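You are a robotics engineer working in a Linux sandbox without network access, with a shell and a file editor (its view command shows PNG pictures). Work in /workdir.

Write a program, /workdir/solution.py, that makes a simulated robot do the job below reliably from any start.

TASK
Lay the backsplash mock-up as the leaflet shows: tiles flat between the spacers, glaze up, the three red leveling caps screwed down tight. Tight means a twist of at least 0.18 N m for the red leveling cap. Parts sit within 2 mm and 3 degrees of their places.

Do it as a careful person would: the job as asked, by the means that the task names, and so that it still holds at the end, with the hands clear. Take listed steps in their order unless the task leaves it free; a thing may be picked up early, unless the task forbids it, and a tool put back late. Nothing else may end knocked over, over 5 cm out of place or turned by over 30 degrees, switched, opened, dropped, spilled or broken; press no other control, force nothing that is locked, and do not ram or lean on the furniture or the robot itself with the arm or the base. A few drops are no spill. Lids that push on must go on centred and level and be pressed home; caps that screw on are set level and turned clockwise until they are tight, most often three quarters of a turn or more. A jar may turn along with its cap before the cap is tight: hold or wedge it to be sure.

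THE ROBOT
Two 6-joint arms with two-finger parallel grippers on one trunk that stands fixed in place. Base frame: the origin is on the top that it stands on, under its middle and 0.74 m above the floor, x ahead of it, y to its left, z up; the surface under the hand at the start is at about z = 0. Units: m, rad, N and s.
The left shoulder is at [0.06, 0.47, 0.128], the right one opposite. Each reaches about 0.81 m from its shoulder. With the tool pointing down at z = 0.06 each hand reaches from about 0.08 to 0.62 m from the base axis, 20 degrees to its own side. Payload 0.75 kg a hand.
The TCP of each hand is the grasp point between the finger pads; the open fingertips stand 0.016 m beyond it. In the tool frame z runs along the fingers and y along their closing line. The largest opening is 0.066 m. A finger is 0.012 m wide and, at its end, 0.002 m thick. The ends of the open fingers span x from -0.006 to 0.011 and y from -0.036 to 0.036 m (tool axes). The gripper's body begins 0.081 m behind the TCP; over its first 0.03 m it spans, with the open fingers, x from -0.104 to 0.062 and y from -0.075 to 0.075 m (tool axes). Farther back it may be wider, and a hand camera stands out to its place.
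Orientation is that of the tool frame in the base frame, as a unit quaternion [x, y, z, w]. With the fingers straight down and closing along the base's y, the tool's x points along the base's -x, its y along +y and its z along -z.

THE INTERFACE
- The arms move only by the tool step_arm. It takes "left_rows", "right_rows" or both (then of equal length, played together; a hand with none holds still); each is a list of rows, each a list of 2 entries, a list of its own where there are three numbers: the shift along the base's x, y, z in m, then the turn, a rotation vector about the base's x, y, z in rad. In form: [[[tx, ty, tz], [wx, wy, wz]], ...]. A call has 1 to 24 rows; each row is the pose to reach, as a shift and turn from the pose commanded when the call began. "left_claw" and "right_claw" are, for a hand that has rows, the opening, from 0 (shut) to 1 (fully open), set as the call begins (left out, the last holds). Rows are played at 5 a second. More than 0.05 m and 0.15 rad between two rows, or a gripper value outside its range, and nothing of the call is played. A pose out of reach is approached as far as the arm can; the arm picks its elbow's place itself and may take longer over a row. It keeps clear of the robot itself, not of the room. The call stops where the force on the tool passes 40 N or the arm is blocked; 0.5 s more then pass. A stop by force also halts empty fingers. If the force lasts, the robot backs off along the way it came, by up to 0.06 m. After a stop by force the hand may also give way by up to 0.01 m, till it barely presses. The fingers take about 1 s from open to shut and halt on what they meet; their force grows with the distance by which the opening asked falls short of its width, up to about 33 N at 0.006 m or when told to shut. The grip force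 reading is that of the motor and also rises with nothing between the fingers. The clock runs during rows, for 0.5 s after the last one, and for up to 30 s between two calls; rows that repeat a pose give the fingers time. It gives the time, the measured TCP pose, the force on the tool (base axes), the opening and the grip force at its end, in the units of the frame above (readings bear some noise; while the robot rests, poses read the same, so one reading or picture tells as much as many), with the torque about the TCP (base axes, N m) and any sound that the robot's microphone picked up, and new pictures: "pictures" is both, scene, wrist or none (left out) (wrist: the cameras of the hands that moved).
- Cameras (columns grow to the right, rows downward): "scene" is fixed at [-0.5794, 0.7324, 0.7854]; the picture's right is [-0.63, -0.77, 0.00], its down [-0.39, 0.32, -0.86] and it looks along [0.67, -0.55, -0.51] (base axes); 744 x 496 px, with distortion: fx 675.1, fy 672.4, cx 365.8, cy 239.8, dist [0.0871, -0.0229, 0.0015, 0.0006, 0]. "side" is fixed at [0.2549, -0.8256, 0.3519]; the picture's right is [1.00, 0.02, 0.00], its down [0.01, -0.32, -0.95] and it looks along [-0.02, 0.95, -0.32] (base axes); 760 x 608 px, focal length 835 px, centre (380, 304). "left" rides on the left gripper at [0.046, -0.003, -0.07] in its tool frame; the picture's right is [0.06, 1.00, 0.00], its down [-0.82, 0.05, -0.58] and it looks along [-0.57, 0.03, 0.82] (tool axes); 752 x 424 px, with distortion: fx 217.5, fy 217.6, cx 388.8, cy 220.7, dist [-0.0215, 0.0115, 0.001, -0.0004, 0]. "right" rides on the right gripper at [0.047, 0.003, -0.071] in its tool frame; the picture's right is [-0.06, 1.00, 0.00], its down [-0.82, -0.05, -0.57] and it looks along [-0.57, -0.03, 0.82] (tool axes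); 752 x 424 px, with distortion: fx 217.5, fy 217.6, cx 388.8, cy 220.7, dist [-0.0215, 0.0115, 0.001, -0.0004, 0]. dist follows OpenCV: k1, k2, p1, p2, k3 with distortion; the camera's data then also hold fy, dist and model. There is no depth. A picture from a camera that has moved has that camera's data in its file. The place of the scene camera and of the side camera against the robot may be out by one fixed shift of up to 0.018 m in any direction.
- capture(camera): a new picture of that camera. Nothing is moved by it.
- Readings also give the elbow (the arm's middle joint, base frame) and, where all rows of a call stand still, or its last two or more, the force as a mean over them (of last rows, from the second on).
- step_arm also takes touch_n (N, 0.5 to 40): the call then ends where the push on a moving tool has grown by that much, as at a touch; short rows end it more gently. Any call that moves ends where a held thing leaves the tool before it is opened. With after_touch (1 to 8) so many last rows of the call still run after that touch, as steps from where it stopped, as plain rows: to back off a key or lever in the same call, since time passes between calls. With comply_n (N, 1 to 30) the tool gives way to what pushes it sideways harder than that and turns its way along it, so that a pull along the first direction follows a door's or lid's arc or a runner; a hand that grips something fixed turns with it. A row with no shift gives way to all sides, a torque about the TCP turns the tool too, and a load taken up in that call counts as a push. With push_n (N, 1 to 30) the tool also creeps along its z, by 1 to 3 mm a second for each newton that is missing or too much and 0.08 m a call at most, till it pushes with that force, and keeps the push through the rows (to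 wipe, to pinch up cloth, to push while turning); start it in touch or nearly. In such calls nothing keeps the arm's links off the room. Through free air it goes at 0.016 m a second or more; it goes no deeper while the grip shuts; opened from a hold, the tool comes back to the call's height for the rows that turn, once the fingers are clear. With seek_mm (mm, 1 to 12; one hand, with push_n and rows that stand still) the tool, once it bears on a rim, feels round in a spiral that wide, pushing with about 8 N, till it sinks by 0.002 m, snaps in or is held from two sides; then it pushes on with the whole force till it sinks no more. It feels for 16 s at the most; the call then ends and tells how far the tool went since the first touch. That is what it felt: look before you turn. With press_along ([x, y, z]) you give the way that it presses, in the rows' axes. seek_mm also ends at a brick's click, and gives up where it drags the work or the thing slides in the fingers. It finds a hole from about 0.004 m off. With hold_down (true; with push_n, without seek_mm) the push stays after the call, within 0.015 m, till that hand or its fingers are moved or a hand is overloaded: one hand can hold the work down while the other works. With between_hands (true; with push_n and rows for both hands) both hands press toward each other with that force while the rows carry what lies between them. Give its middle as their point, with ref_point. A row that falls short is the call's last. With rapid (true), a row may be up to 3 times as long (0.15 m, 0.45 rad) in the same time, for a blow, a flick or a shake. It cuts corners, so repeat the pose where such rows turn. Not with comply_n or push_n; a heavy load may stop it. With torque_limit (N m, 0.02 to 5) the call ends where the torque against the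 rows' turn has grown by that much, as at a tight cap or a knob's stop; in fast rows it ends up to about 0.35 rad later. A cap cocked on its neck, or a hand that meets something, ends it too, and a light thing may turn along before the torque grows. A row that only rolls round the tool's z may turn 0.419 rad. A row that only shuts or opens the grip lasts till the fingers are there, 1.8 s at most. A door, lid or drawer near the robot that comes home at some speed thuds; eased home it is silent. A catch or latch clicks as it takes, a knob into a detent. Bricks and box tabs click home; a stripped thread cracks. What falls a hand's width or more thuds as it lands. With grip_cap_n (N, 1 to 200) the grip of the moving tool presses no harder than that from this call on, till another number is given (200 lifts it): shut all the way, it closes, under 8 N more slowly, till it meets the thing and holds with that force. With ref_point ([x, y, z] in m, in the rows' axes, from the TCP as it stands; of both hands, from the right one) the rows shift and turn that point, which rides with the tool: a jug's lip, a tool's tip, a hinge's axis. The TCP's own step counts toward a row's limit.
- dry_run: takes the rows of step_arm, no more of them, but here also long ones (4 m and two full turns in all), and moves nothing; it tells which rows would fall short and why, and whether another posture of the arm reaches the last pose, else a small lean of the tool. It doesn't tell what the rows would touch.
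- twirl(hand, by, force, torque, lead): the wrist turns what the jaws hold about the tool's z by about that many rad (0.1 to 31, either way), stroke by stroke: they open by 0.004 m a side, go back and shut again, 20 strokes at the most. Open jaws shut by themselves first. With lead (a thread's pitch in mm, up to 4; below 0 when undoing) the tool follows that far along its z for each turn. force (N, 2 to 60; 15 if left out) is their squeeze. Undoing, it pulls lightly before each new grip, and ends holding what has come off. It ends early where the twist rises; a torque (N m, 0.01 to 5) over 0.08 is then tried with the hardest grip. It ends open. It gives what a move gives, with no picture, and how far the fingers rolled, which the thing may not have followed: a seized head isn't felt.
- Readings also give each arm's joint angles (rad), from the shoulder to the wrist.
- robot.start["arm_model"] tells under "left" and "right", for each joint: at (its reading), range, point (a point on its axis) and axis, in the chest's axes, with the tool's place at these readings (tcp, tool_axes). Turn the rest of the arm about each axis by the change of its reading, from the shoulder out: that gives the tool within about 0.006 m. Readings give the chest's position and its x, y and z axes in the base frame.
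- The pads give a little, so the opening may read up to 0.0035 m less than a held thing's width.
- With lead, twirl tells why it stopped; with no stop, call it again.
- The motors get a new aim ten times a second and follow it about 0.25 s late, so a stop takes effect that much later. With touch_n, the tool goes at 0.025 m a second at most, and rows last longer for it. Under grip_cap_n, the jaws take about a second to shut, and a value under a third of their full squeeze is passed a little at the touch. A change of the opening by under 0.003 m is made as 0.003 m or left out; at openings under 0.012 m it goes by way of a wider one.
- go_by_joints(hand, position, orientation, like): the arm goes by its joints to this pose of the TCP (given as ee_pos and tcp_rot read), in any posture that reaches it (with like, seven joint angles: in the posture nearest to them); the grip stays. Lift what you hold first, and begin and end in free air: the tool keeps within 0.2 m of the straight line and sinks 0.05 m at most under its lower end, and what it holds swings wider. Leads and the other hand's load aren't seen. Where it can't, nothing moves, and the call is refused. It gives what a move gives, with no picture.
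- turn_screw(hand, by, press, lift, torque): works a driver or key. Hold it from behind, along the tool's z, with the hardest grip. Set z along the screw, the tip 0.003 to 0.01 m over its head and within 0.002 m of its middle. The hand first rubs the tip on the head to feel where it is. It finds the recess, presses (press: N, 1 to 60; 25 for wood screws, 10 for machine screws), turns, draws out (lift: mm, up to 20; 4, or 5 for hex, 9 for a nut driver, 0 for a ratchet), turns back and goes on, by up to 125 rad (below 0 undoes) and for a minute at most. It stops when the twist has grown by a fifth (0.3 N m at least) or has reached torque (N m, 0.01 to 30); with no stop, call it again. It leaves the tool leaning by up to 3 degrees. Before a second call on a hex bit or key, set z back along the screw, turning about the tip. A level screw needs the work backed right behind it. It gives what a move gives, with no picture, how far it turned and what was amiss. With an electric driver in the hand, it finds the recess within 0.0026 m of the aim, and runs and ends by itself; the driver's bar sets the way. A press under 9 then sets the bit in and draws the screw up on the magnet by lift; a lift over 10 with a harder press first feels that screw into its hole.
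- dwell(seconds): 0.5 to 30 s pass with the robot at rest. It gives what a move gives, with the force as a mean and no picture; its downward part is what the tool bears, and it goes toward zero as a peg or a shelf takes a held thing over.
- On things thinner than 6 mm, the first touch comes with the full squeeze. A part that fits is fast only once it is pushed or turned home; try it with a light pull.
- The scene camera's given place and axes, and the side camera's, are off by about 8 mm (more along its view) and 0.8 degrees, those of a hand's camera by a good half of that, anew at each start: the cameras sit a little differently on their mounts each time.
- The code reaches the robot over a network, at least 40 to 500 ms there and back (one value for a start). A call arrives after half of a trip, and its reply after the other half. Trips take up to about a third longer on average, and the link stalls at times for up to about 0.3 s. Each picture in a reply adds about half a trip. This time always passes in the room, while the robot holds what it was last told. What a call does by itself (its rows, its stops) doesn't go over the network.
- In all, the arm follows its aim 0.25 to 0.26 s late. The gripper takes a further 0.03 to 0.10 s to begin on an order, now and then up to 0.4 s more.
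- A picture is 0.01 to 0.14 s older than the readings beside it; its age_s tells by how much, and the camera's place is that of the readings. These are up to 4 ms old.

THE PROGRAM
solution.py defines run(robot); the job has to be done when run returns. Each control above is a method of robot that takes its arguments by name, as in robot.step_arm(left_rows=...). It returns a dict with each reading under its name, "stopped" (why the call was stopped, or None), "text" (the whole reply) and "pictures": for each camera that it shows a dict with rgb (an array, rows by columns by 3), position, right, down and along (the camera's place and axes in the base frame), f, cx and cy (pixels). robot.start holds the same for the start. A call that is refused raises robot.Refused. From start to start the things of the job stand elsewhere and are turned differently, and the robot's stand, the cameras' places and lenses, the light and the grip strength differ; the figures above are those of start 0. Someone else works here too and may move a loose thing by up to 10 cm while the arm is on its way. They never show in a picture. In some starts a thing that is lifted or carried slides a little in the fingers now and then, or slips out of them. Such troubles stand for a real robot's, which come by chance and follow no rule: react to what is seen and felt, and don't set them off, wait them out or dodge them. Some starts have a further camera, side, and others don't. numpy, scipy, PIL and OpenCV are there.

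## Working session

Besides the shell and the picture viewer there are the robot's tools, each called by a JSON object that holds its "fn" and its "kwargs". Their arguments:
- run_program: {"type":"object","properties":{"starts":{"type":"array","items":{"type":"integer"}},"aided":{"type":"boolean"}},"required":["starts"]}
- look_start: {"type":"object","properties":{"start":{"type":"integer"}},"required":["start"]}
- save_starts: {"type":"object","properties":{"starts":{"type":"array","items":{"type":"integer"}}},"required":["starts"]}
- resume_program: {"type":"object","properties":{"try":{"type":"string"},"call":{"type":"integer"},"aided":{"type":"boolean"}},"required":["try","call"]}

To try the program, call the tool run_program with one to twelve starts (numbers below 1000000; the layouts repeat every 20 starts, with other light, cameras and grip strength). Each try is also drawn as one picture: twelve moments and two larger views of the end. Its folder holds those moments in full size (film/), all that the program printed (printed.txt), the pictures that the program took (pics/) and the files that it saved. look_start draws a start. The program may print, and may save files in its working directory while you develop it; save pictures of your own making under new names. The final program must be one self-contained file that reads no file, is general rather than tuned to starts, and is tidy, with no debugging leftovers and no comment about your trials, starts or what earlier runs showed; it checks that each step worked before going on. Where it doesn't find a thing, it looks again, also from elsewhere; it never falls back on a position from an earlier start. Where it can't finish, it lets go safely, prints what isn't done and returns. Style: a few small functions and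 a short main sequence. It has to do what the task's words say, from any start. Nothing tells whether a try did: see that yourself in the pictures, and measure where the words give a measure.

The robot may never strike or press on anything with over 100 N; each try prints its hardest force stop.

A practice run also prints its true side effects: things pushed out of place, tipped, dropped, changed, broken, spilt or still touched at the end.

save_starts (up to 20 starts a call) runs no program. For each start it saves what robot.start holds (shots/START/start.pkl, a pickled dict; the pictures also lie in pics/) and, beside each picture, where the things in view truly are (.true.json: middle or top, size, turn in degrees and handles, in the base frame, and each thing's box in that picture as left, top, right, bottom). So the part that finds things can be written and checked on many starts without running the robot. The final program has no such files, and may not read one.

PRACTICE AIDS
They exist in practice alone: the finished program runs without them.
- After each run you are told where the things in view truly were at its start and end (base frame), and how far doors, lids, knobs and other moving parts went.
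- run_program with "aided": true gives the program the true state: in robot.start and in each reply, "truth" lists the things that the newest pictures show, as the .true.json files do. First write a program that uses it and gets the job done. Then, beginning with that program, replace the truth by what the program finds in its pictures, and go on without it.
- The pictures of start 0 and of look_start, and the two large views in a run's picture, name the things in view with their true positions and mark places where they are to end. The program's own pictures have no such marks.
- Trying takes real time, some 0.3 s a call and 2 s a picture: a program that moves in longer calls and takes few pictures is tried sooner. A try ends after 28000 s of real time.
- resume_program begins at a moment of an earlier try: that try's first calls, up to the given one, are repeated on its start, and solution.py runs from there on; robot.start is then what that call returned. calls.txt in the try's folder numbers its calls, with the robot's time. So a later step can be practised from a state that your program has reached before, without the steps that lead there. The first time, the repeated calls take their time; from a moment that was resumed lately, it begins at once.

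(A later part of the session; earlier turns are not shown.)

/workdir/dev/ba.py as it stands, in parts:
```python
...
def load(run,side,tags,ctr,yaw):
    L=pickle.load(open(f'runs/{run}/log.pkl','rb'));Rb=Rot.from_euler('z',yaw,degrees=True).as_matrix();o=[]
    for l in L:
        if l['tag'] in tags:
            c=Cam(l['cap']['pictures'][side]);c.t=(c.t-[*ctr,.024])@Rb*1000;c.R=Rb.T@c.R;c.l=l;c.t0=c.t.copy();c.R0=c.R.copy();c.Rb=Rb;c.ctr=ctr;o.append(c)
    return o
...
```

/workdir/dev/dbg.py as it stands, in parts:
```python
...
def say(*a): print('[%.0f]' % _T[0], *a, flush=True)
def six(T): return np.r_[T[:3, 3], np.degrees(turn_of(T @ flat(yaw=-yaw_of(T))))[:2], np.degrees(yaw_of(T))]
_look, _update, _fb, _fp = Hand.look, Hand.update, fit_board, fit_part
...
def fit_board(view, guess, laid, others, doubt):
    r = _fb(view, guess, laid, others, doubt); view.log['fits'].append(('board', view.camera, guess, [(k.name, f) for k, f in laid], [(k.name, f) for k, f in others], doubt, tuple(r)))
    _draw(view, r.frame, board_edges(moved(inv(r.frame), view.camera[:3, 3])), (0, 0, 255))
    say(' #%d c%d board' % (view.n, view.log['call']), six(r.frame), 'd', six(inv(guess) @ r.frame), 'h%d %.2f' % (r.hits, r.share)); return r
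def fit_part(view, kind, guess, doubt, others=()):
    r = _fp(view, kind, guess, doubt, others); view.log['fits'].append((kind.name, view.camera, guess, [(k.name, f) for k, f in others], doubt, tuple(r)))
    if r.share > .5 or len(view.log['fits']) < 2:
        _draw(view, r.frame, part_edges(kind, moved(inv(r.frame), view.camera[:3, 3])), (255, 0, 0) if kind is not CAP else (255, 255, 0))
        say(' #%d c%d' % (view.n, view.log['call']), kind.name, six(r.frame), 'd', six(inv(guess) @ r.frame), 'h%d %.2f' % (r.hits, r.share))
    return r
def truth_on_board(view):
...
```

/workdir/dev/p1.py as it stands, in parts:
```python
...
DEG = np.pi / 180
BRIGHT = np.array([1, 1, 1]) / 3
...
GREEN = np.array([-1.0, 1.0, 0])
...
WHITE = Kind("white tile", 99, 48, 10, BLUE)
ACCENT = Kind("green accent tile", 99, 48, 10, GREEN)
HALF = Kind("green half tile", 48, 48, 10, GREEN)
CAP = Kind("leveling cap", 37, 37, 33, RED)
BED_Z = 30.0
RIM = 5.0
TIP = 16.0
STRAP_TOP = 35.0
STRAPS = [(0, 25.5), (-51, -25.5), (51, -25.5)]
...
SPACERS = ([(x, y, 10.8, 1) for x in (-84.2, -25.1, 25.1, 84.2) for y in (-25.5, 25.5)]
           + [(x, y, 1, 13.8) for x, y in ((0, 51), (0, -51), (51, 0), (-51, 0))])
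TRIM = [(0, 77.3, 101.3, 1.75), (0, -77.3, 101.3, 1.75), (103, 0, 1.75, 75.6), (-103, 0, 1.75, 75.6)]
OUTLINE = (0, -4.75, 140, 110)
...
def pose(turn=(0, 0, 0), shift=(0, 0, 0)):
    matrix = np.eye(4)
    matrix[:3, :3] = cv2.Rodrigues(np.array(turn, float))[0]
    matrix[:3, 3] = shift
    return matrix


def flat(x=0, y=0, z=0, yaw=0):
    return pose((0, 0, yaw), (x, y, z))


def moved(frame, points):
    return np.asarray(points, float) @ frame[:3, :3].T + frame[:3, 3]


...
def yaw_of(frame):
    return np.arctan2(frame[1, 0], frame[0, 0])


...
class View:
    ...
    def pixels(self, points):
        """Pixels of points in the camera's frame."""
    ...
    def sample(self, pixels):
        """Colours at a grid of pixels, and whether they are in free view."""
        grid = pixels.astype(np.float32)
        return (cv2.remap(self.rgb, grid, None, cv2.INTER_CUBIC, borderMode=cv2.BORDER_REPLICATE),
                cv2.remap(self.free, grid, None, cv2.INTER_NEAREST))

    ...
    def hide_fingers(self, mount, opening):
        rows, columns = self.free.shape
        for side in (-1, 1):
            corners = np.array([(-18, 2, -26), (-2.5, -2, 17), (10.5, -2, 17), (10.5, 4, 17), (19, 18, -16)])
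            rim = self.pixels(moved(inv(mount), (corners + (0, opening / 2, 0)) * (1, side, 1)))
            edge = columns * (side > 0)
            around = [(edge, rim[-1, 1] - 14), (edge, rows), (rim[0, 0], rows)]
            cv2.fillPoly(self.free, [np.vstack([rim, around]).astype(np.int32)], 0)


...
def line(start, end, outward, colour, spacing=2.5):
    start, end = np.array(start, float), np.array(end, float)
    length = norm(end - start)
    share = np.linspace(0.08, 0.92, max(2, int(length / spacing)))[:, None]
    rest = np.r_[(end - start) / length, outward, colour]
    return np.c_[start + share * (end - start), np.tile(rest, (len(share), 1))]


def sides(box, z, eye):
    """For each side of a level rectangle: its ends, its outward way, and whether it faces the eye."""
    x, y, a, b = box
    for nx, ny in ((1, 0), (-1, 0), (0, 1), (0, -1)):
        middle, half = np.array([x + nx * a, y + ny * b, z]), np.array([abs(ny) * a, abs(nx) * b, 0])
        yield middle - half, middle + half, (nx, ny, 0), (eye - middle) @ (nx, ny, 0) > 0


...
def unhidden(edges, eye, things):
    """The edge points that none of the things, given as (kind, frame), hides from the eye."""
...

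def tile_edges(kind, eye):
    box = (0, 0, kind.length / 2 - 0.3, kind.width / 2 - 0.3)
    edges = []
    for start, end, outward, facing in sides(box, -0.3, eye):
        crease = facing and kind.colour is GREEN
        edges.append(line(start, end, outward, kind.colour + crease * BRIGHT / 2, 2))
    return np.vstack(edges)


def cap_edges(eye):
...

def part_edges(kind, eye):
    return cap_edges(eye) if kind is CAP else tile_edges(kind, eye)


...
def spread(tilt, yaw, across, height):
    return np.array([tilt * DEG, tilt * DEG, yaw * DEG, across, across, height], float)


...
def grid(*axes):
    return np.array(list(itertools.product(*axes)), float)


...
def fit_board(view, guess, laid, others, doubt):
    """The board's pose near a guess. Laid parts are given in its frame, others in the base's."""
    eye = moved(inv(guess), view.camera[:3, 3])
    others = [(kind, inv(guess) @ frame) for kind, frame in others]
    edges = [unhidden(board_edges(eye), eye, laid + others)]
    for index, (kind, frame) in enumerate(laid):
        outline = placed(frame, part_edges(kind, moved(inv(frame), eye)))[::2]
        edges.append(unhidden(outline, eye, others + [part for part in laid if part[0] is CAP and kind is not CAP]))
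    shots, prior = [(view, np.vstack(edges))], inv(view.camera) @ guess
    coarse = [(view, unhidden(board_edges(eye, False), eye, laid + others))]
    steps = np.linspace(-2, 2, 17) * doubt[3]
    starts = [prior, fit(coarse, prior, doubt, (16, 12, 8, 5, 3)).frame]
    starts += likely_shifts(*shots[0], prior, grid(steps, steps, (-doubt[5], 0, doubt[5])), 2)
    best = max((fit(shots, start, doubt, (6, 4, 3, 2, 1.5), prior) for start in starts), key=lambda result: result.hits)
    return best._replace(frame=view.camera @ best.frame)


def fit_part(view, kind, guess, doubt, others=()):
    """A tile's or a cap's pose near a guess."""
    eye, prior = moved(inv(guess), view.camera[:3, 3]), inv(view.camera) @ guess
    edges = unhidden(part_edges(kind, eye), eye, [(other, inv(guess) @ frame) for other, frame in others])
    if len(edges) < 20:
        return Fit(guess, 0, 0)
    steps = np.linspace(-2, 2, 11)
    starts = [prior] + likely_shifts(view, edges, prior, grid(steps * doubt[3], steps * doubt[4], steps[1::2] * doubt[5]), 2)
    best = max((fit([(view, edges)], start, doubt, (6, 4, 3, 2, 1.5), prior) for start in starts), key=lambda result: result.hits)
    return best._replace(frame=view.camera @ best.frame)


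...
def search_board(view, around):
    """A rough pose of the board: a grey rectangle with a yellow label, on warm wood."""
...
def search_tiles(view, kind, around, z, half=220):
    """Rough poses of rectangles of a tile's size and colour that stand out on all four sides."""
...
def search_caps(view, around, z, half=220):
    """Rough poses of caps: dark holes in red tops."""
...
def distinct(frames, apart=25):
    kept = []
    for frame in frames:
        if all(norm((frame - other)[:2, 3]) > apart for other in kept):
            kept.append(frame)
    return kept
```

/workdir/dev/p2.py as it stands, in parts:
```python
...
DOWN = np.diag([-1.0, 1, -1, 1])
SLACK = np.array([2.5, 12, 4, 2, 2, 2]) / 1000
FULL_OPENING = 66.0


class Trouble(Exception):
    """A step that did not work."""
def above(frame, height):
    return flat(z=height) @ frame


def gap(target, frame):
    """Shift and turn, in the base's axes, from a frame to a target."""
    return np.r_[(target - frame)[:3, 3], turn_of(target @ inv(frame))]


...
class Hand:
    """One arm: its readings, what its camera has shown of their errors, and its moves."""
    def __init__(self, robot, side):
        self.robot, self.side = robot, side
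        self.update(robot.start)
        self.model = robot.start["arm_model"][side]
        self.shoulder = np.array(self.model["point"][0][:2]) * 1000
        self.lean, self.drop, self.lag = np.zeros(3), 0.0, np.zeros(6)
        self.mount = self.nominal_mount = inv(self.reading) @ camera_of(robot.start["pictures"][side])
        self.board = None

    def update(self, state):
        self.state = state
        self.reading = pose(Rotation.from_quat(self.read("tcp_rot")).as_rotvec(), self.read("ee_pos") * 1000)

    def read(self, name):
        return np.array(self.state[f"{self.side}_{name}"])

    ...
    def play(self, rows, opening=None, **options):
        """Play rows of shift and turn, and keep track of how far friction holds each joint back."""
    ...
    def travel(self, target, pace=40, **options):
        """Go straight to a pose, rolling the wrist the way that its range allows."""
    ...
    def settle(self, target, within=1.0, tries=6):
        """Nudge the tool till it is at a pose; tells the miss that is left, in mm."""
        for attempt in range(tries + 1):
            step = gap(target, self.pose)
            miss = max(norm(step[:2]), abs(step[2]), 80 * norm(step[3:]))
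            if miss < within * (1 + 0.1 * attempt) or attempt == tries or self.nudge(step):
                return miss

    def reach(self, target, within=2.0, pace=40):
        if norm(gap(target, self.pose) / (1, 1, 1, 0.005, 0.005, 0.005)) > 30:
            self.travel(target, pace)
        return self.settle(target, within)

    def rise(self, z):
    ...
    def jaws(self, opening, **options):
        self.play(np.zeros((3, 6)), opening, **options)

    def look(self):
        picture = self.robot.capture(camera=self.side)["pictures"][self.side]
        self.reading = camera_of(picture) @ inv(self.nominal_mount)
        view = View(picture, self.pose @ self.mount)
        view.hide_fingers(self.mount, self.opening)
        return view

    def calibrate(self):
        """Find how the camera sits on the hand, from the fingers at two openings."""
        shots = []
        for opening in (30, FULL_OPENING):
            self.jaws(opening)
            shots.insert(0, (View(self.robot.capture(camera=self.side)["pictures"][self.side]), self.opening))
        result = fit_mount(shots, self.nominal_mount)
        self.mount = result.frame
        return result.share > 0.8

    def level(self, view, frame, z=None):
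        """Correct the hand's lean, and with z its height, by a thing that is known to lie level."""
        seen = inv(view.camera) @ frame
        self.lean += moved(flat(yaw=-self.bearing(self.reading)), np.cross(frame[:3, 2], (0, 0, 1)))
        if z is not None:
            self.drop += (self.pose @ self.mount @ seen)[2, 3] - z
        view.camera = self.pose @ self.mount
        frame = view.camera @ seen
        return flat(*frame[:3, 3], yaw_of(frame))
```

{"fn": "resume_program", "kwargs": {"try": "007_start16", "call": 43, "aided": true}}

```text
start 16: the program ran to its end; ended at 78 s after 33 calls; force stops 0; side effects: none; picture: runs/008_start16/film.png
truly, at the start (base frame, m): tile backer board middle [0.318, 0.018, 0.032], turned -2.0 degrees; white field tile middle [0.267, 0.373, 0.021], turned -99.0 degrees; white field tile middle [0.246, 0.243, 0.021], turned -99.0 degrees; white field tile middle [0.327, 0.23, 0.021], turned -99.0 degrees; white field tile middle [0.429, 0.347, 0.021], turned -99.0 degrees; green accent tile middle [0.348, 0.36, 0.021], turned -99.0 degrees; green half tile middle [0.39, -0.244, 0.021], turned -6.0 degrees; green half tile middle [0.361, -0.31, 0.021], turned -108.0 degrees; red leveling cap middle [0.333, -0.181, 0.026], turned 173.0 degrees; red leveling cap middle [0.293, -0.243, 0.026], turned -108.0 degrees; red leveling cap middle [0.272, -0.312, 0.026], turned -108.0 degrees; black accent tile middle [0.408, 0.217, 0.021], turned -99.0 degrees; small tile carrier middle [0.336, -0.257, 0.008], turned -108.0 degrees; wide tile carrier middle [0.337, 0.295, 0.008], turned -99.0 degrees; tile leaflet middle [0.606, 0.024, 0.133], turned -96.0 degrees; orange crew t-shirt middle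 [0.557, -0.418, 0.044], its own corners (two of the hem, then the upper outer ends) [[0.463, -0.425, 0.003], [0.567, -0.399, 0.002], [0.476, -0.546, 0.012], [0.488, -0.358, 0.001]], the middle of its top edge [0.667, -0.449, 0.005], 12% lying open
truly, at the end (base frame, m): tile backer board middle [0.318, 0.018, 0.032], turned -2.0 degrees; white field tile middle [0.267, 0.373, 0.021], turned -99.0 degrees; white field tile middle [0.246, 0.243, 0.021], turned -99.0 degrees; white field tile middle [0.327, 0.23, 0.021], turned -99.0 degrees; white field tile middle [0.371, 0.071, 0.035], turned -2.0 degrees; green accent tile middle [0.348, 0.36, 0.021], turned -99.0 degrees; green half tile middle [0.39, -0.244, 0.021], turned -6.0 degrees; green half tile middle [0.361, -0.31, 0.021], turned -108.0 degrees; red leveling cap middle [0.333, -0.181, 0.026], turned 173.0 degrees; red leveling cap middle [0.293, -0.243, 0.026], turned -108.0 degrees; red leveling cap middle [0.272, -0.312, 0.026], turned -108.0 degrees; black accent tile middle [0.408, 0.217, 0.021], turned -99.0 degrees; wide tile carrier middle [0.337, 0.295, 0.008], turned -99.0 degrees; small tile carrier middle [0.336, -0.257, 0.008], turned -108.0 degrees; tile leaflet middle [0.606, 0.024, 0.133], turned -96.0 degrees; orange crew t-shirt middle [0.557, -0.418, 0.044], its own corners (two of the hem, then the upper outer ends) [[0.463, -0.425, 0.003], [0.567, -0.399, 0.002], [0.476, -0.546, 0.012], [0.488, -0.358, 0.001]], the middle of its top edge [0.667, -0.449, 0.005], 12% lying open
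grip_force', 'left_joint angles', 'left_elbow', 'right_ee_pos', 'right_tcp_rot', 'right_contact_force', 'right_moment', 'right_opening', 'right_grip_force', 'right_joint angles', 'right_elbow', 'chest position', 'chest axes', 'taken', 'truth', 'pictures', 'arm_model']
[49]  #1 c2 board [318.8  21.6  28.0   0.1  -0.0   0.0] d [ 0.1 -0.1  0.2 -0.0 -0.0 -0.0] h255 0.79
[49]  #1 c2 white tile [373.5  77.3  46.2   0.3   0.6  -0.2] d [ 0.0 -0.1  2.0 -0.0  0.1  0.0] h127 0.89
[49] in slot [ 3.8  4.8  6.2  0.3  0.6 -0.2]
[49]    truth white field tile [54.9 55.2 10.0] 0.0 0
[56] before [39.5 48.2 15.8] [ 4.5 -7.4  0.4] None
[58] pressed [39.5 48.5 15.6] [ 2.0 -1.8  4.6] None
[58] t: 57.9
left_ee_pos: [0.3619, 0.0701, 0.06]
left_tcp_rot: [0.001, 1.0, -0.018, -0.008]
left_contact_force: [2.0, -1.8, 4.6]
left_mean force: [2.56, -3.74, 4.18]
left_moment: [0.13, 0.05, -0.03]
left_opening: 0.0
left_grip_force: 25.8
left_joint angles: [0.911, 0.565, 0.0, 1.309, 0.037, 1.248, 0.897]
[59] dragged (-3, 0) [39.6 48.4 15.6] [ 4.3 -5.3  5.7] None
[59]    truth white field tile [54.9 55.2 10.0] -1.1 7
[61] dragged (-3, 0) [38.7 49.2 15.6] [ 6.3 -6.1  4.7] None
[61]    truth white field tile [53.9 56.2 10.0] -1.1 7
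[62] dragged (-3, 0) [34.8 49.5 13.8] [ 5.9 -6.3  3.2] None
[62]    truth white field tile [50.9 56.1  8.0] -2.1 7
[64] dragged (-3, 0) [34.7 49.6 13.8] [ 7.9 -6.3  4.8] None
[64]    truth white field tile [50.9 56.1  8.0] -2.1 7
[65] dragged (-3, 0) [33.6 50.1 13.9] [ 7.1 -6.8  4.9] None
[65]    truth white field tile [50.9 56.1  8.0] -2.1 7
[66] dragged (0, -3) [32.9 49.9 14.1] [2.0 1.2 3.6] None
[66]    truth white field tile [50.9 56.1  8.0] -2.1 7
[68] dragged (0, -3) [31.1 49.1 13.9] [-2.9  7.2  3.0] None
[68]    truth white field tile [50.9 56.1  8.0] -1.1 7
[69] dragged (0, -3) [30.4 45.2 13.7] [-2.1  5.9  3.5] None
[69]    truth white field tile [51.0 53.1  7.0] 0.0 6
[71] dragged (0, -3) [28.8 42.2 12.0] [-4.0  8.5  4.0] None
[71]    truth white field tile [51.1 50.1  5.0] 0.0 0
[72] dragged (0, -3) [29.5 40.2 11.9] [-5.0  9.1  4.8] None
[72]    truth white field tile [51.1 50.1  5.0] 0.0 0
[74] up [22.8 37.5 34.0] [ 0.8  0.4 -2.7] None
[78]  #12 c33 board [319.0  21.8  29.8   0.0   0.0  -0.0] d [ 0.2  0.3 -0.2  0.0  0.0 -0.0] h252 0.72
[78]  #12 c33 white tile [369.6  72.6  40.5  -0.9   0.6   0.1] d [-0.2  0.1  0.5 -0.9  0.6  0.1] h115 0.80
[78] in slot [-0.4 -0.2  0.5 -0.9  0.6  0.2]
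[78]    truth white field tile [51.1 50.1  5.0] 0.0 0
[78] real 46 cpu 1
```

```bash
cd /workdir; python - <<'EOF'
s=open('dev/p1.py').read()
s=s.replace('''def tile_edges(kind, eye):
    box = (0, 0, kind.length / 2 - 0.3, kind.width / 2 - 0.3)
    edges = []
    for start, end, outward, facing in sides(box, -0.3, eye):
        crease = facing and kind.colour is GREEN
        edges.append(line(start, end, outward, kind.colour + crease * BRIGHT / 2, 2))
    return np.vstack(edges)
''','''def tile_edges(kind, eye, lifted):
    box = (0, 0, kind.length / 2 - 0.3, kind.width / 2 - 0.3)
    edges = []
    for start, end, outward, facing in sides(box, -0.3, eye):
        crease = facing and kind.colour is GREEN
        edges.append(line(start, end, outward, kind.colour + crease * BRIGHT / 2, 1.5))
        if lifted and (eye - start) @ outward > 12:
            edges.append(line(start - (0, 0, 9.4), end - (0, 0, 9.4), outward, kind.colour, 2))
    return np.vstack(edges)
''')
s=s.replace('''def part_edges(kind, eye):
    return cap_edges(eye) if kind is CAP else tile_edges(kind, eye)''','''def part_edges(kind, eye, lifted=False):
    return cap_edges(eye) if kind is CAP else tile_edges(kind, eye, lifted)''')
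s=s.replace("def fit_part(view, kind, guess, doubt, others=()):","def fit_part(view, kind, guess, doubt, others=(), lifted=False):")
s=s.replace("edges = unhidden(part_edges(kind, eye), eye, [(other","edges = unhidden(part_edges(kind, eye, lifted), eye, [(other")
s=s.replace("corners = np.array([(-18, 2, -26), (-2.5, -2, 17), (10.5, -2, 17), (10.5, 4, 17), (19, 18, -16)])","corners = np.array([(-18, 3, -26), (-2, -1.2, 16.5), (9.5, -1.2, 16.5), (9.5, 3, 16.5), (17, 17.5, -16)])")
s=s.replace("moved(inv(frame), eye)))[::2]","moved(inv(frame), eye)))[::3]")
open('dev/p1.py','w').write(s)
s=open('dev/p2.py').read()
s=s.replace("        self.board = None\n","        self.board = self.load = None\n")
s=s.replace('''    def level(self, view, frame, z=None):
        """Correct the hand's lean, and with z its height, by a thing that is known to lie level."""
        seen = inv(view.camera) @ frame
        self.lean += moved(flat(yaw=-self.bearing(self.reading)), np.cross(frame[:3, 2], (0, 0, 1)))
        if z is not None:
            self.drop += (self.pose @ self.mount @ seen)[2, 3] - z
        view.camera = self.pose @ self.mount
        frame = view.camera @ seen
        return flat(*frame[:3, 3], yaw_of(frame))
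''','''    def note_board(self, view, board):
        """Take over the board's pose, and correct the hand's lean and height, since the board lies level."""
        seen = inv(view.camera) @ board
        self.lean += moved(flat(yaw=-self.bearing(self.reading)), np.cross(board[:3, 2], (0, 0, 1)))
        self.drop += (self.pose @ self.mount @ seen)[2, 3] - BED_Z
        view.camera = self.pose @ self.mount
        self.board = levelled(view.camera @ seen)

    def park(self):
        self.rise(140)
        self.travel(flat(280, np.sign(self.shoulder[1]) * 295, 230) @ DOWN, 48)
''')
s=s.replace('''def gap(''','''def levelled(frame):
    return flat(*frame[:3, 3], yaw_of(frame))


def gap(''')
open('dev/p2.py','w').write(s)
s=open('dev/dbg.py').read()
s=s.replace("def fit_part(view, kind, guess, doubt, others=()):\n    r = _fp(view, kind, guess, doubt, others)","def fit_part(view, kind, guess, doubt, others=(), lifted=False):\n    r = _fp(view, kind, guess, doubt, others, lifted)")
s=s.replace("doubt, tuple(r)))\n    if r.share","doubt, lifted, tuple(r)))\n    if r.share")
s=s.replace("view.camera[:3, 3])), (255, 0, 0)","view.camera[:3, 3]), lifted), (255, 0, 0)")
open('dev/dbg.py','w').write(s)
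EOF
cat > dev/p3.py <<'EOF'


# ---------------------------------------------------------------- choosing grips and places

Load = namedtuple("Load", "kind hold origin")
LONGEST_STRETCH = 592
CARRY_Z = 88


def grip_on(kind):
    """The tool's pose in a part's frame. Long tiles are held off their middle, clear of the straps."""
    along, depth = (0, 16) if kind is CAP else (3.7, 7) if kind is HALF else (-22, 7)
    return flat(along, 0, TIP - depth) @ DOWN


def turns_of(kind):
    """The turns that leave a part looking the same."""
    count = 12 if kind is CAP else 4 if kind is HALF else 2
    return [flat(yaw=2 * np.pi * i / count) for i in range(count)]


def top_points(kind, frame, step=4):
    points = grid(*(np.linspace(-size / 2, size / 2, size // step + 1) for size in (kind.length, kind.width)), [0])
    return moved(frame, points[norm(points, axis=1) < 14] if kind is CAP else points)


def obstacles(board, laid, others=()):
    """Points on the tops of the straps, of the laid parts and of other things, in the base frame."""
    straps = [(x + dx, y, STRAP_TOP) for x, y in STRAPS for dx in (-4.5, 0, 4.5)]
    parts = [(kind, board @ frame) for kind, frame in laid] + list(others)
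    return np.vstack([moved(board, straps)] + [top_points(kind, frame) for kind, frame in parts])


def clearance(tool, opening, points):
    """How far the fingers stay from those of the points that are above their tips."""
    x, y, z = moved(inv(tool), points).T
    up = TIP - z
    beside = np.maximum(-1 - 0.38 * up - x, x - 8.5 - 0.2 * up)
    outside = abs(y) - opening / 2 - 2.5 - 0.45 * up
    return np.min(np.maximum(beside, outside)[up > -0.5], initial=99)


def awkwardness(hand, tool, opening=FULL_OPENING, points=np.zeros((0, 3))):
    """A cost for a tool pose; from 100 on the hand cannot use it."""
    stretch, roll = hand.stretch(above(tool, 40)), abs(hand.roll(tool))
    room = clearance(tool, opening, points)
    housing = moved(tool, [(-104, 75, -90), (-104, -75, -90)])[:, 0].max()
    return (100 * (stretch > LONGEST_STRETCH) + 100 * (roll > 160 * DEG) + 100 * (room < 1)
            + max(0, stretch - 500) / 5 + roll + 3 * np.clip(8 - room, 0, 8) + np.clip(housing - 470, 0, 80) / 3)


def best_turn(hand, kind, frame, opening=FULL_OPENING, points=np.zeros((0, 3))):
    """The turn of a part that suits the hand best, and its cost."""
    costs = [awkwardness(hand, frame @ turn @ grip_on(kind), opening, points) for turn in turns_of(kind)]
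    return turns_of(kind)[int(np.argmin(costs))], min(costs)


def resting_height(kind, spot, laid):
    """The height at which a part lies level and steady at a spot of the field, or None."""
    points = moved(spot, grid(*(np.arange(-size / 2 - 3, size / 2 + 3.1, 1.5) for size in (kind.length, kind.width)), [0]))
    supports = [(box, RIM) for box in SPACERS + TRIM] + [((x, y, 10, 7), 99) for x, y in STRAPS]
    supports += [((*frame[:2, 3], other.length / 2, other.width / 2), frame[2, 3]) for other, frame in laid]
    heights = np.max([height * (abs(points[:, :2] - box[:2]) <= box[2:]).all(1) for box, height in supports], 0)
    local = moved(inv(spot), points)[:, :2]
    under = (abs(local) < (kind.length / 2 - 3, kind.width / 2 - 3)).all(1)
    if kind is CAP:
        under = norm(local, axis=1) < 16
    bearing = local[under & (heights == heights.max())].astype(np.float32)
    steady = len(bearing) > 2 and cv2.pointPolygonTest(cv2.convexHull(bearing), (0, 0), True) > 8
    return heights.max() if steady and heights.max() <= WHITE.height else None


def relay_spot(hands, kind, laid):
    """A place on the board, in its frame, where one hand can leave a part for the other."""
    points = [obstacles(hand.board, laid) for hand in hands]
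    spots = [flat(x, y, 10 + kind.height, yaw) for x, y, yaw in grid(range(-96, 97, 8), range(-64, 65, 8), (0, np.pi / 2))]
    spots.sort(key=lambda spot: max(hand.stretch(hand.board @ spot @ DOWN) for hand in hands))
    for spot in spots[:500]:
        height = resting_height(kind, spot, laid)
        if height is not None:
            spot[2, 3] = height + kind.height
            if all(best_turn(hand, kind, hand.board @ spot, FULL_OPENING + 6, tops)[1] < 100 for hand, tops in zip(hands, points)):
                return spot
    raise Trouble(f"there is no place to pass the {kind.name} from hand to hand")


# ---------------------------------------------------------------- finding things

def has_colour(view, kind, frame):
    """Whether the face of a part at this pose has the part's colour."""
    points = top_points(kind, frame @ np.diag([0.8, 0.8, 1, 1]))
    colours, free = view.sample(view.pixels(moved(inv(view.camera), points))[None])
    if free.mean() < 0.5:
        return False
    red, green, blue = colours[free > 0].T
    if kind is CAP:
        return np.mean(red > 1.4 * green) > 0.5
    if kind is WHITE:
        return np.mean(green > 1.15 * red) < 0.15 and np.percentile(blue, 75) > np.median(view.rgb[view.free > 0][:, 2]) + 10
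    return np.mean(green > 1.15 * red) > 0.3


def parts_in(view, kind, around, heights, known):
    """The parts of a kind that a picture shows, apart from the known ones."""
    found = []
    for z in heights:
        rough = search_caps(view, around, z + kind.height) if kind is CAP else search_tiles(view, kind, around, z + kind.height)
        for guess in rough[:8]:
            if len(distinct(known + found + [guess], 12)) > len(distinct(known + found, 12)):
                result = fit_part(view, kind, guess, spread(1.5, 3, 4, 6))
                if result.share > 0.8 and result.hits > 30 and has_colour(view, kind, result.frame):
                    found.append(result.frame)
    return distinct(found)


def find_board(hand, laid):
    """Look for the board from above it, from one place after another."""
    hand.rise(140)
    side = np.sign(hand.shoulder[1])
    for x, y, z, yaw in ((260, 20, 230, 0), (310, 50, 220, 0), (200, 0, 240, 0), (300, 90, 230, -1.3)):
        hand.travel(flat(x, side * y, z, side * yaw) @ DOWN, 48)
        if hand.mount is hand.nominal_mount and not hand.calibrate():
            continue
        view = hand.look()
        held = [(hand.load.kind, hand.pose @ hand.load.hold)] if hand.load else []
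        rough = search_board(view, (320, 0))
        fits = [fit_board(view, guess, laid, held, spread(4, 3, 8, 12))
                for guess in (rough, rough @ flat(0, 2 * OUTLINE[1], 0, np.pi))]
        worse, best = sorted(fits, key=lambda result: result.hits)
        if best.share > 0.55 and best.hits > max(250, 1.08 * worse.hits):
            return hand.note_board(view, best.frame)
    raise Trouble("the board is not to be seen")


def find_part(hands, kind, laid, board_first):
    """Look for a loose part: the hand that found it, its pose, and the things seen near it."""
    home, away = hands if kind.length > HALF.length else hands[::-1]
    carrier = [(home, x, y) for x, y in ((280, 295), (350, 260), (210, 330), (300, 400))]
    board = [(hand, 270, 60) for hand in (home, away)]
    for hand, x, y in (board + carrier if board_first else carrier + board) + [(away, 280, 280)]:
        make_way(hands, hand)
        around = (x + 50, y * np.sign(hand.shoulder[1]))
        hand.rise(140)
        hand.travel(flat(x, around[1], 230) @ DOWN, 48)
        view = hand.look()
        known = [hand.board @ frame for _, frame in laid]
        heights = (BED_Z + 6, 10) if y < 100 else (14, BED_Z + 6)
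        found = parts_in(view, kind, around, heights[:1], known) or parts_in(view, kind, around, heights[1:], known)
        found = [frame for frame in found if best_turn(hand, kind, frame)[1] < 100]
        if y < 100 and board_first:
            found = [frame for frame in found if abs(frame[1, 3]) < 220]
        if found:
            frame = min(found, key=lambda frame: abs(frame[1, 3]))
            others = [(other, near) for other in (HALF, CAP) if kind in (HALF, CAP)
                      for near in parts_in(view, other, around, heights[:1], known + [frame])]
            return hand, frame, others + [(kind, near) for near in found if near is not frame]
    raise Trouble(f"no loose {kind.name} is to be seen")


def make_way(hands, worker):
    for hand in hands:
        if hand is not worker and abs(hand.pose[1, 3]) < 280:
            hand.park()


def check_hold(hand, view):
    """Measure how the part sits in the fingers."""
    kind, hold, origin = hand.load
    if not (20 if kind is CAP else 44) < hand.opening < (31 if kind is CAP else 51):
        raise Trouble(f"the {kind.name} is not in the fingers")
    result = fit_part(view, kind, hand.pose @ hold, np.array([2 * DEG, 3 * DEG, 1.5 * DEG, 2, 0.7, 1.5]), lifted=True)
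    if result.share < 0.4:
        raise Trouble(f"the {kind.name} has slipped in the fingers")
    hand.load = Load(kind, inv(hand.pose) @ result.frame, origin)
    say('hold', six(inv(hand.load.hold @ grip_on(kind))), hand.opening)


def check_board(hand, view, laid, others):
    """Measure the board's pose again; tells whether it still is where it was."""
    result = fit_board(view, hand.board, laid, others, spread(1.5, 1.5, 4, 4))
    if result.share > 0.45 and result.hits > 80:
        hand.note_board(view, result.frame)
        return True
    return False


# ---------------------------------------------------------------- handling parts

def pick(hand, kind, frame, laid, others=()):
    """Take a part off its place and lift it."""
    turn, cost = best_turn(hand, kind, frame, FULL_OPENING, obstacles(hand.board, laid, others))
    frame = frame @ turn
    say('pick', hand.side, kind.name, cost)
    for height, doubt in ((70, spread(1.5, 2, 5, 4)), (22, spread(1.5, 1.5, 2, 2))):
        hand.reach(frame @ flat(z=height) @ grip_on(kind), 2 if height < 50 else 4)
        view = hand.look()
        result = fit_part(view, kind, frame, doubt)
        if result.share < 0.6 or not has_colour(view, kind, result.frame):
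            raise Trouble(f"the {kind.name} is not where it was seen")
        frame = result.frame
    hand.settle(frame @ flat(z=10) @ grip_on(kind), 2)
    miss = hand.settle(frame @ grip_on(kind))
    say('miss', miss, gap(frame @ grip_on(kind), hand.pose)[:3])
    if miss > 3:
        raise Trouble(f"the fingers do not get down beside the {kind.name}")
    hold = inv(hand.pose) @ frame
    hold[1, 3] = 0
    hand.load = Load(kind, hold, hand.pose)
    hand.jaws(0)
    hand.rise(hand.pose[2, 3] + 14)
    check_hold(hand, hand.look())
    hand.rise(CARRY_Z + kind.height + grip_on(kind)[2, 3])


def tool_for(hand, place):
    """The tool pose that puts the held part at a place given in the board's frame."""
    return hand.board @ place @ inv(hand.load.hold)


def hover(hand, place, bottoms, laid):
    """Bring the held part over a place, with its bottom at each height in turn, and look each time."""
    for bottom in bottoms:
        raised = above(place, bottom + hand.load.kind.height - place[2, 3])
        hand.reach(tool_for(hand, raised), 2 if bottom < 50 else 4, 30)
        view = hand.look()
        check_hold(hand, view)
        if not check_board(hand, view, laid, [(hand.load.kind, hand.pose @ hand.load.hold)]):
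            raise Trouble("the board is not where it was")


def release(hand, lift=35):
    hand.jaws(min(FULL_OPENING, hand.opening + 8))
    hand.load = None
    hand.rise(hand.pose[2, 3] + lift)


def pass_on(hands, giver, laid):
    """Leave the held part on the board and take it up with the other hand."""
    kind, taker = giver.load.kind, hands[giver is hands[0]]
    spot = relay_spot(hands, kind, laid)
    say('relay', six(spot))
    place = spot @ best_turn(giver, kind, giver.board @ spot, FULL_OPENING, obstacles(giver.board, laid))[0]
    hover(giver, place, (CARRY_Z - BED_Z, spot[2, 3] - kind.height + 12), laid)
    giver.settle(tool_for(giver, above(place, 0.5)))
    release(giver)
    giver.jaws(FULL_OPENING)
    giver.park()
    turn = best_turn(taker, kind, taker.board @ spot, FULL_OPENING, obstacles(taker.board, laid))[0]
    taker.reach(above(taker.board @ spot @ turn @ grip_on(kind), 75), 4)
    check_board(taker, taker.look(), laid, [(kind, taker.board @ spot)])
    pick(taker, kind, taker.board @ spot, laid)
    return taker


# ---------------------------------------------------------------- laying tiles

def landing(kind, slot):
    """Where a tile is let go: off its slot to the open sides, so that it can be drawn home against the spacers."""
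    x, y = slot[:2, 3]
    off = (3 * np.sign(x), 3 * np.sign(y)) if kind is WHITE else (7 * np.sign(x), -2.5) if kind is HALF else (0, 0)
    return flat(*off, RIM + (1 if y > 0 else 3.5)) @ slot


def thread_between_straps(hand, slot, turn, laid):
    """The accent tile fits between its straps with 1 mm to spare: lower it askew, then straighten it."""
    askew = flat(5, -2.1, 0, 6 * DEG) @ slot @ turn
    hover(hand, askew, (CARRY_Z - BED_Z, STRAP_TOP + 7), laid)
    for bottom, within in ((39, 0.9), (30, 1.2), (14, 1.5)):
        miss = hand.settle(tool_for(hand, above(askew, bottom)), within, 4)
        say('thread', miss, six(inv(hand.board) @ hand.pose @ hand.load.hold))
        if miss > 4:
            raise Trouble("the accent tile does not go down between the straps")
    for step in (flat(5, -0.7, 14, 2 * DEG), flat(5, 0, 14, -1.5 * DEG), flat(0, 0, 14, -1.5 * DEG), flat(0, 0, 12)):
        hand.settle(tool_for(hand, step @ slot @ turn), 1, 2)
        say('thread', six(inv(hand.board) @ hand.pose @ hand.load.hold), hand.read('contact_force'))


def draw_home(hand, kind, slot, turn, off):
    """Press the shut fingertips on a tile that lies off its slot by so much, and drag it in, one way after the other."""
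    way = -np.sign(off) * (abs(off) > 0.6)
    spot = np.r_[way * ((12, 2) if kind.length > HALF.length else (4, 3)) + off, RIM]
    press = hand.board @ flat(*spot) @ slot @ turn @ flat(3.7, 0, TIP) @ DOWN
    hand.jaws(0)
    hand.settle(above(press, 10), 2.5)
    hand.settle(above(press, 1), 1.5, 2)
    hand.play(np.zeros((6, 6)), push_n=3)
    for axis in ((0, 1) if kind is WHITE else (1, 0)):
        if way[axis]:
            far = abs(off[axis]) + 11
            stations = np.r_[np.linspace(0, far, 8)[1:], far, far, far - 3, far - 6]
            hand.play([np.r_[hand.board[:3, axis] * way[axis] * length, 0, 0, 0] for length in stations], push_n=3)
            say('dragged', moved(inv(hand.board @ slot), moved(hand.pose, (3.7, 0, TIP))), 'from', spot, hand.read('contact_force'))
    hand.rise(hand.pose[2, 3] + 30)


def tile_error(hand, kind, slot, turn, laid):
    """How a tile lies against its slot: a pose in the slot's frame."""
    hand.jaws(FULL_OPENING)
    hand.reach(above(hand.board @ slot @ turn @ grip_on(kind), 45), 5)
    view = hand.look()
    if not check_board(hand, view, laid, [(kind, hand.board @ slot)]):
        raise Trouble("the board is not where it was")
    fits = [fit_part(view, kind, hand.board @ above(slot, up), spread(4, 1.5, 1.5, 2)) for up in (0, 3)]
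    best = max(fits, key=lambda result: result.hits)
    truth_on_board(view)
    if best.share < 0.5:
        raise Trouble(f"the {kind.name} does not lie at its slot")
    return inv(hand.board @ slot) @ best.frame


def lay_tile(hand, slot, laid):
    kind = hand.load.kind
    place = landing(kind, slot)
    turn = best_turn(hand, kind, hand.board @ place, 56, obstacles(hand.board, []))[0]
    if kind is ACCENT:
        thread_between_straps(hand, slot, turn, laid)
    else:
        hover(hand, place @ turn, (CARRY_Z - BED_Z, 40 if slot[1, 3] <= 0 else 20), laid)
        hand.settle(tool_for(hand, above(place @ turn, 8)), 1.5)
    miss = hand.settle(tool_for(hand, place @ turn), 1, 2 if kind is ACCENT else 6)
    say('miss', miss, six(inv(hand.board @ slot) @ hand.pose @ hand.load.hold @ inv(turn)))
    if miss > 4:
        raise Trouble(f"the {kind.name} does not get down to its slot")
    off = (inv(hand.board @ slot) @ hand.pose @ hand.load.hold)[:2, 3]
    release(hand, 22)
    for attempt in range(5):
        if attempt or kind is not ACCENT:
            draw_home(hand, kind, slot, turn, off)
        error = tile_error(hand, kind, slot, turn, laid)
        say('in slot', six(error))
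        rise = np.abs(error[2, :2]) @ (kind.length / 2, kind.width / 2) + error[2, 3]
        if rise < 3 and abs(error[:2, 3]).max() < 1.6:
            return
        off = error[:2, 3] + 25 * error[2, :2]
    raise Trouble(f"the {kind.name} does not settle between its spacers")


# ---------------------------------------------------------------- screwing caps on

def screw_cap(hand, slot, laid):
    place = slot @ best_turn(hand, CAP, hand.board @ slot)[0]
    hover(hand, place, (CARRY_Z - BED_Z, STRAP_TOP + 8), laid)

    def bottom():
        return (inv(hand.board) @ hand.pose @ hand.load.hold)[2, 3] - CAP.height
    def rep(tag):
        say(tag, six(inv(hand.board @ place) @ hand.pose @ hand.load.hold), 'bottom %.1f' % bottom(), hand.read('contact_force'), hand.read('moment') * 10, hand.opening)
    hand.settle(tool_for(hand, above(place, STRAP_TOP + 3 - 10)), 0.9); rep('over')
    hand.settle(tool_for(hand, above(place, STRAP_TOP - 7 - 10)), 1.5, 2); rep('on')
    hand.play(np.zeros((10, 6)), push_n=4); rep('pushed')
    truth_on_board(hand.look())
    for i in range(3):
        hand.update(hand.robot.twirl(hand=hand.side, by=12, force=20, torque=0.25, lead=2)); rep('twirled')
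        say({k: v for k, v in hand.state.items() if not k.startswith(('left', 'right', 'chest', 'text', 'truth', 'pictures'))}, hand.state['text'][:400], '...', hand.state['text'][-400:])
        truth_on_board(hand.look())
        if hand.state['stopped']:
            break
    release(hand, 45)
    hand.jaws(FULL_OPENING)


# ---------------------------------------------------------------- the job

STEPS = [[(WHITE, flat(x, 51, 10)) for x in (-51, 51)],
         [(ACCENT, flat(0, 0, 10))],
         [(HALF, flat(x, 0, 10)) for x in (-76.5, 76.5)],
         [(WHITE, flat(x, -51, 10)) for x in (-51, 51)],
         [(CAP, flat(x, y, 10 + CAP.height)) for x, y in STRAPS]]


def effort(hand, kind, slot):
    """How hard it is for a hand to work at a slot; from 100 on it cannot."""
    return best_turn(hand, kind, hand.board @ (slot if kind is CAP else above(slot, 5)))[1]


def put_back(hand):
    """Return a held part to where it was taken, and get the hand clear."""
    if hand.load and hand.opening > 10:
        hand.rise(CARRY_Z + hand.load.kind.height + 10)
        hand.reach(above(hand.load.origin, 70), 4, 30)
        hand.settle(above(hand.load.origin, 10), 2)
        hand.settle(above(hand.load.origin, 1), 1.5, 3)
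        release(hand)
    hand.load = None
    hand.rise(110)
    hand.jaws(FULL_OPENING)


def install(hands, kind, slot, laid):
    """Fetch a part and fit it at its slot; tells whether that worked."""
    for attempt in range(3):
        try:
            hand, frame, others = find_part(hands, kind, laid, attempt > 0)
            pick(hand, kind, frame, laid, others)
            if effort(hand, kind, slot) >= 100:
                hand = pass_on(hands, hand, laid)
            (screw_cap if kind is CAP else lay_tile)(hand, slot, laid)
            laid.append((kind, slot))
            return True
        except Trouble as trouble:
            say("TROUBLE", trouble)
            for hand in hands:
                put_back(hand)
    return False


def run(robot):
    hands, laid = [Hand(robot, "left"), Hand(robot, "right")], []
    for hand in hands[::-1]:
        make_way(hands, hand)
        find_board(hand, laid)
    for step in STEPS:
        source = hands[step[0][0].length <= HALF.length]
        for kind, slot in sorted(step, key=lambda item: -effort(source, *item)):
            say('=====', kind.name, slot[:2, 3], [effort(hand, kind, slot) for hand in hands])
            if not install(hands, kind, slot, laid):
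                print("not done")
                return
    for hand in hands:
        hand.park()
EOF
python - <<'EOF'
s=open('/workdir/dev/p2.py').read()
s=s.replace('''        self.mount = result.frame
        return result.share > 0.8''','''        if result.share > 0.8:
            self.mount = result.frame
        return result.share > 0.8''')
open('/workdir/dev/p2.py','w').write(s)
EOF
cat > build.sh <<'EOF'
cd /workdir; cat dev/p1.py dev/p2.py dev/p3.py dev/dbg.py > solution.py; cp solution.py /tmp/sol.py; (cd /tmp; python -c "import sol")
EOF
sh build.sh
cat > dev/tplan.py <<'EOF'
import sys,os,pickle,json,time; sys.path.insert(0,'/tmp'); os.chdir('/tmp')
from sol import *
class Rb: pass
for s in range(20):
    r=Rb();r.start=pickle.load(open(f'/workdir/shots/{s}/start.pkl','rb'));r.start['text']=''
    hands=[Hand(r,'left'),Hand(r,'right')]
    tb=[t for t in json.load(open(f'/workdir/shots/{s}/pics/000_right.true.json'))['things'] if 'backer' in t['name']][0]
    for h in hands: h.board=flat(*np.array(tb['centre'][:2])*1000,30,tb['yaw']*DEG)@flat(0,4.75)
    laid=[];o=f"{s} {tb['yaw']:.0f}:";t0=time.time()
    for step in STEPS:
        src=hands[step[0][0].length<=48];oth=hands[step[0][0].length>48]
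        for kind,slot in sorted(step,key=lambda it:-effort(src,*it)):
            if effort(src,kind,slot)>=100:
                try:
                    sp=relay_spot(hands,kind,laid);o+=' %s(%d,%d,%d,%d|%d)'%(kind.name[:7][-1],*sp[:3,3],yaw_of(sp)/DEG,effort(oth,kind,slot))
                except Trouble: o+=' NONE'
            else: o+=' .'
            laid.append((kind,slot))
    print(o,'%.1f'%(time.time()-t0))
EOF
python dev/tplan.py
```

```text
0 -94: t(8,-64,15,0|3) . . h(0,-64,15,0|0) . . . n(8,-64,43,0|0) . . 0.1
1 -93: t(16,-64,15,0|9) . . h(0,-64,15,0|1) . . . n(16,-64,43,0|2) n(16,-64,43,0|16) . 0.1
2 176: t(88,16,15,0|5) . . . . . . n(88,0,43,0|17) . . 0.2
3 -83: t(-8,-64,15,0|16) . . h(0,-64,15,0|3) . . . n(-8,-64,43,0|5) n(-8,-64,43,0|119) . 0.1
4 -89: t(0,-64,15,0|6) . . h(0,-64,15,0|0) . . . n(0,-64,43,0|1) . . 0.1
5 169: t(88,16,15,0|2) . . . . . . . . . 0.1
6 -91: t(-8,-64,15,0|6) . . h(0,-64,15,0|3) . . . n(-8,-64,43,0|5) . . 0.1
7 173: t(88,16,15,0|2) . . . . . . . . . 0.1
8 -168: t(88,16,15,0|9) t(88,16,15,0|0) . h(64,24,20,0|18) . . . n(88,-16,43,0|12) . . 1.1
9 -90: t(16,-64,15,0|10) . . h(0,-64,15,0|0) . . . n(16,-64,43,0|0) n(16,-64,43,0|14) . 0.2
10 2: . . . h(-64,24,20,0|121) . t(-88,16,20,0|11) . n(-88,-8,43,0|8) . . 0.5
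11 -92: . . . h(0,-64,15,0|0) . . . n(16,-64,43,0|0) . . 0.1
12 173: t(88,16,15,0|5) . . . . . . n(88,0,43,0|119) . . 0.2
13 177: t(88,24,15,0|8) . . h(64,24,20,0|17) . . . n(88,24,43,0|10) . . 0.1
14 3: . . . h(0,-64,15,0|15) . . . n(-88,-32,43,0|3) n(-88,-32,43,0|17) . 0.5
15 -93: t(8,-64,15,0|9) . . h(0,-64,15,0|3) . . . n(8,-64,43,0|4) n(8,-64,43,0|18) . 0.1
16 -2: . . . h(-64,24,20,0|18) . t(-88,-64,15,0|11) . n(-88,-24,43,0|5) . . 0.8
17 -19: . . . . . t(-88,16,20,0|1) . . . . 0.0
18 179: t(88,16,15,0|3) t(88,16,15,0|1) . . . . . n(88,-16,43,0|18) . . 0.7
19 -85: t(-80,-64,15,0|2) . . . . t(-88,-64,15,0|0) . . . . 0.5
```

```bash
cd /workdir; python - <<'EOF'
s=open('dev/p3.py').read()
s=s.replace("LONGEST_STRETCH = 592\n","")
s=s.replace('''hand.stretch(above(tool, 40)), abs''','''hand.stretch(above(tool, 25)), abs''')
s=s.replace("100 * (stretch > LONGEST_STRETCH)","100 * (stretch > FULL_STRETCH)")
s=s.replace('''def effort(hand, kind, slot):
    """How hard it is for a hand to work at a slot; from 100 on it cannot."""
    return best_turn(hand, kind, hand.board @ (slot if kind is CAP else above(slot, 5)))[1]
''','''def effort(hand, kind, slot):
    """How far a hand has to stretch to bring a part to a slot."""
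    return min(hand.stretch(above(hand.board @ slot @ turn @ grip_on(kind), 30)) for turn in turns_of(kind))
''')
s=s.replace("if effort(hand, kind, slot) >= 100:","if effort(hand, kind, slot) > max(EASY_STRETCH, min(effort(each, kind, slot) for each in hands)):")
open('dev/p3.py','w').write(s)
s=open('dev/p2.py').read()
s=s.replace("FULL_OPENING = 66.0\n","FULL_OPENING = 66.0\nEASY_STRETCH, FULL_STRETCH = 588, 600\n")
s=s.replace('''    def reach(self, target, within=2.0, pace=40):
''','''    def reach(self, target, within=2.0, pace=40):
        """Go to a pose in free air, or as near to it as the arm's length allows."""
        while self.stretch(target) > FULL_STRETCH - 2:
            target = flat(*moved(flat(yaw=self.bearing(target)), (-1, 0, 0))) @ target
''')
open('dev/p2.py','w').write(s)
EOF
sh build.sh
```

```text
(no output)
```

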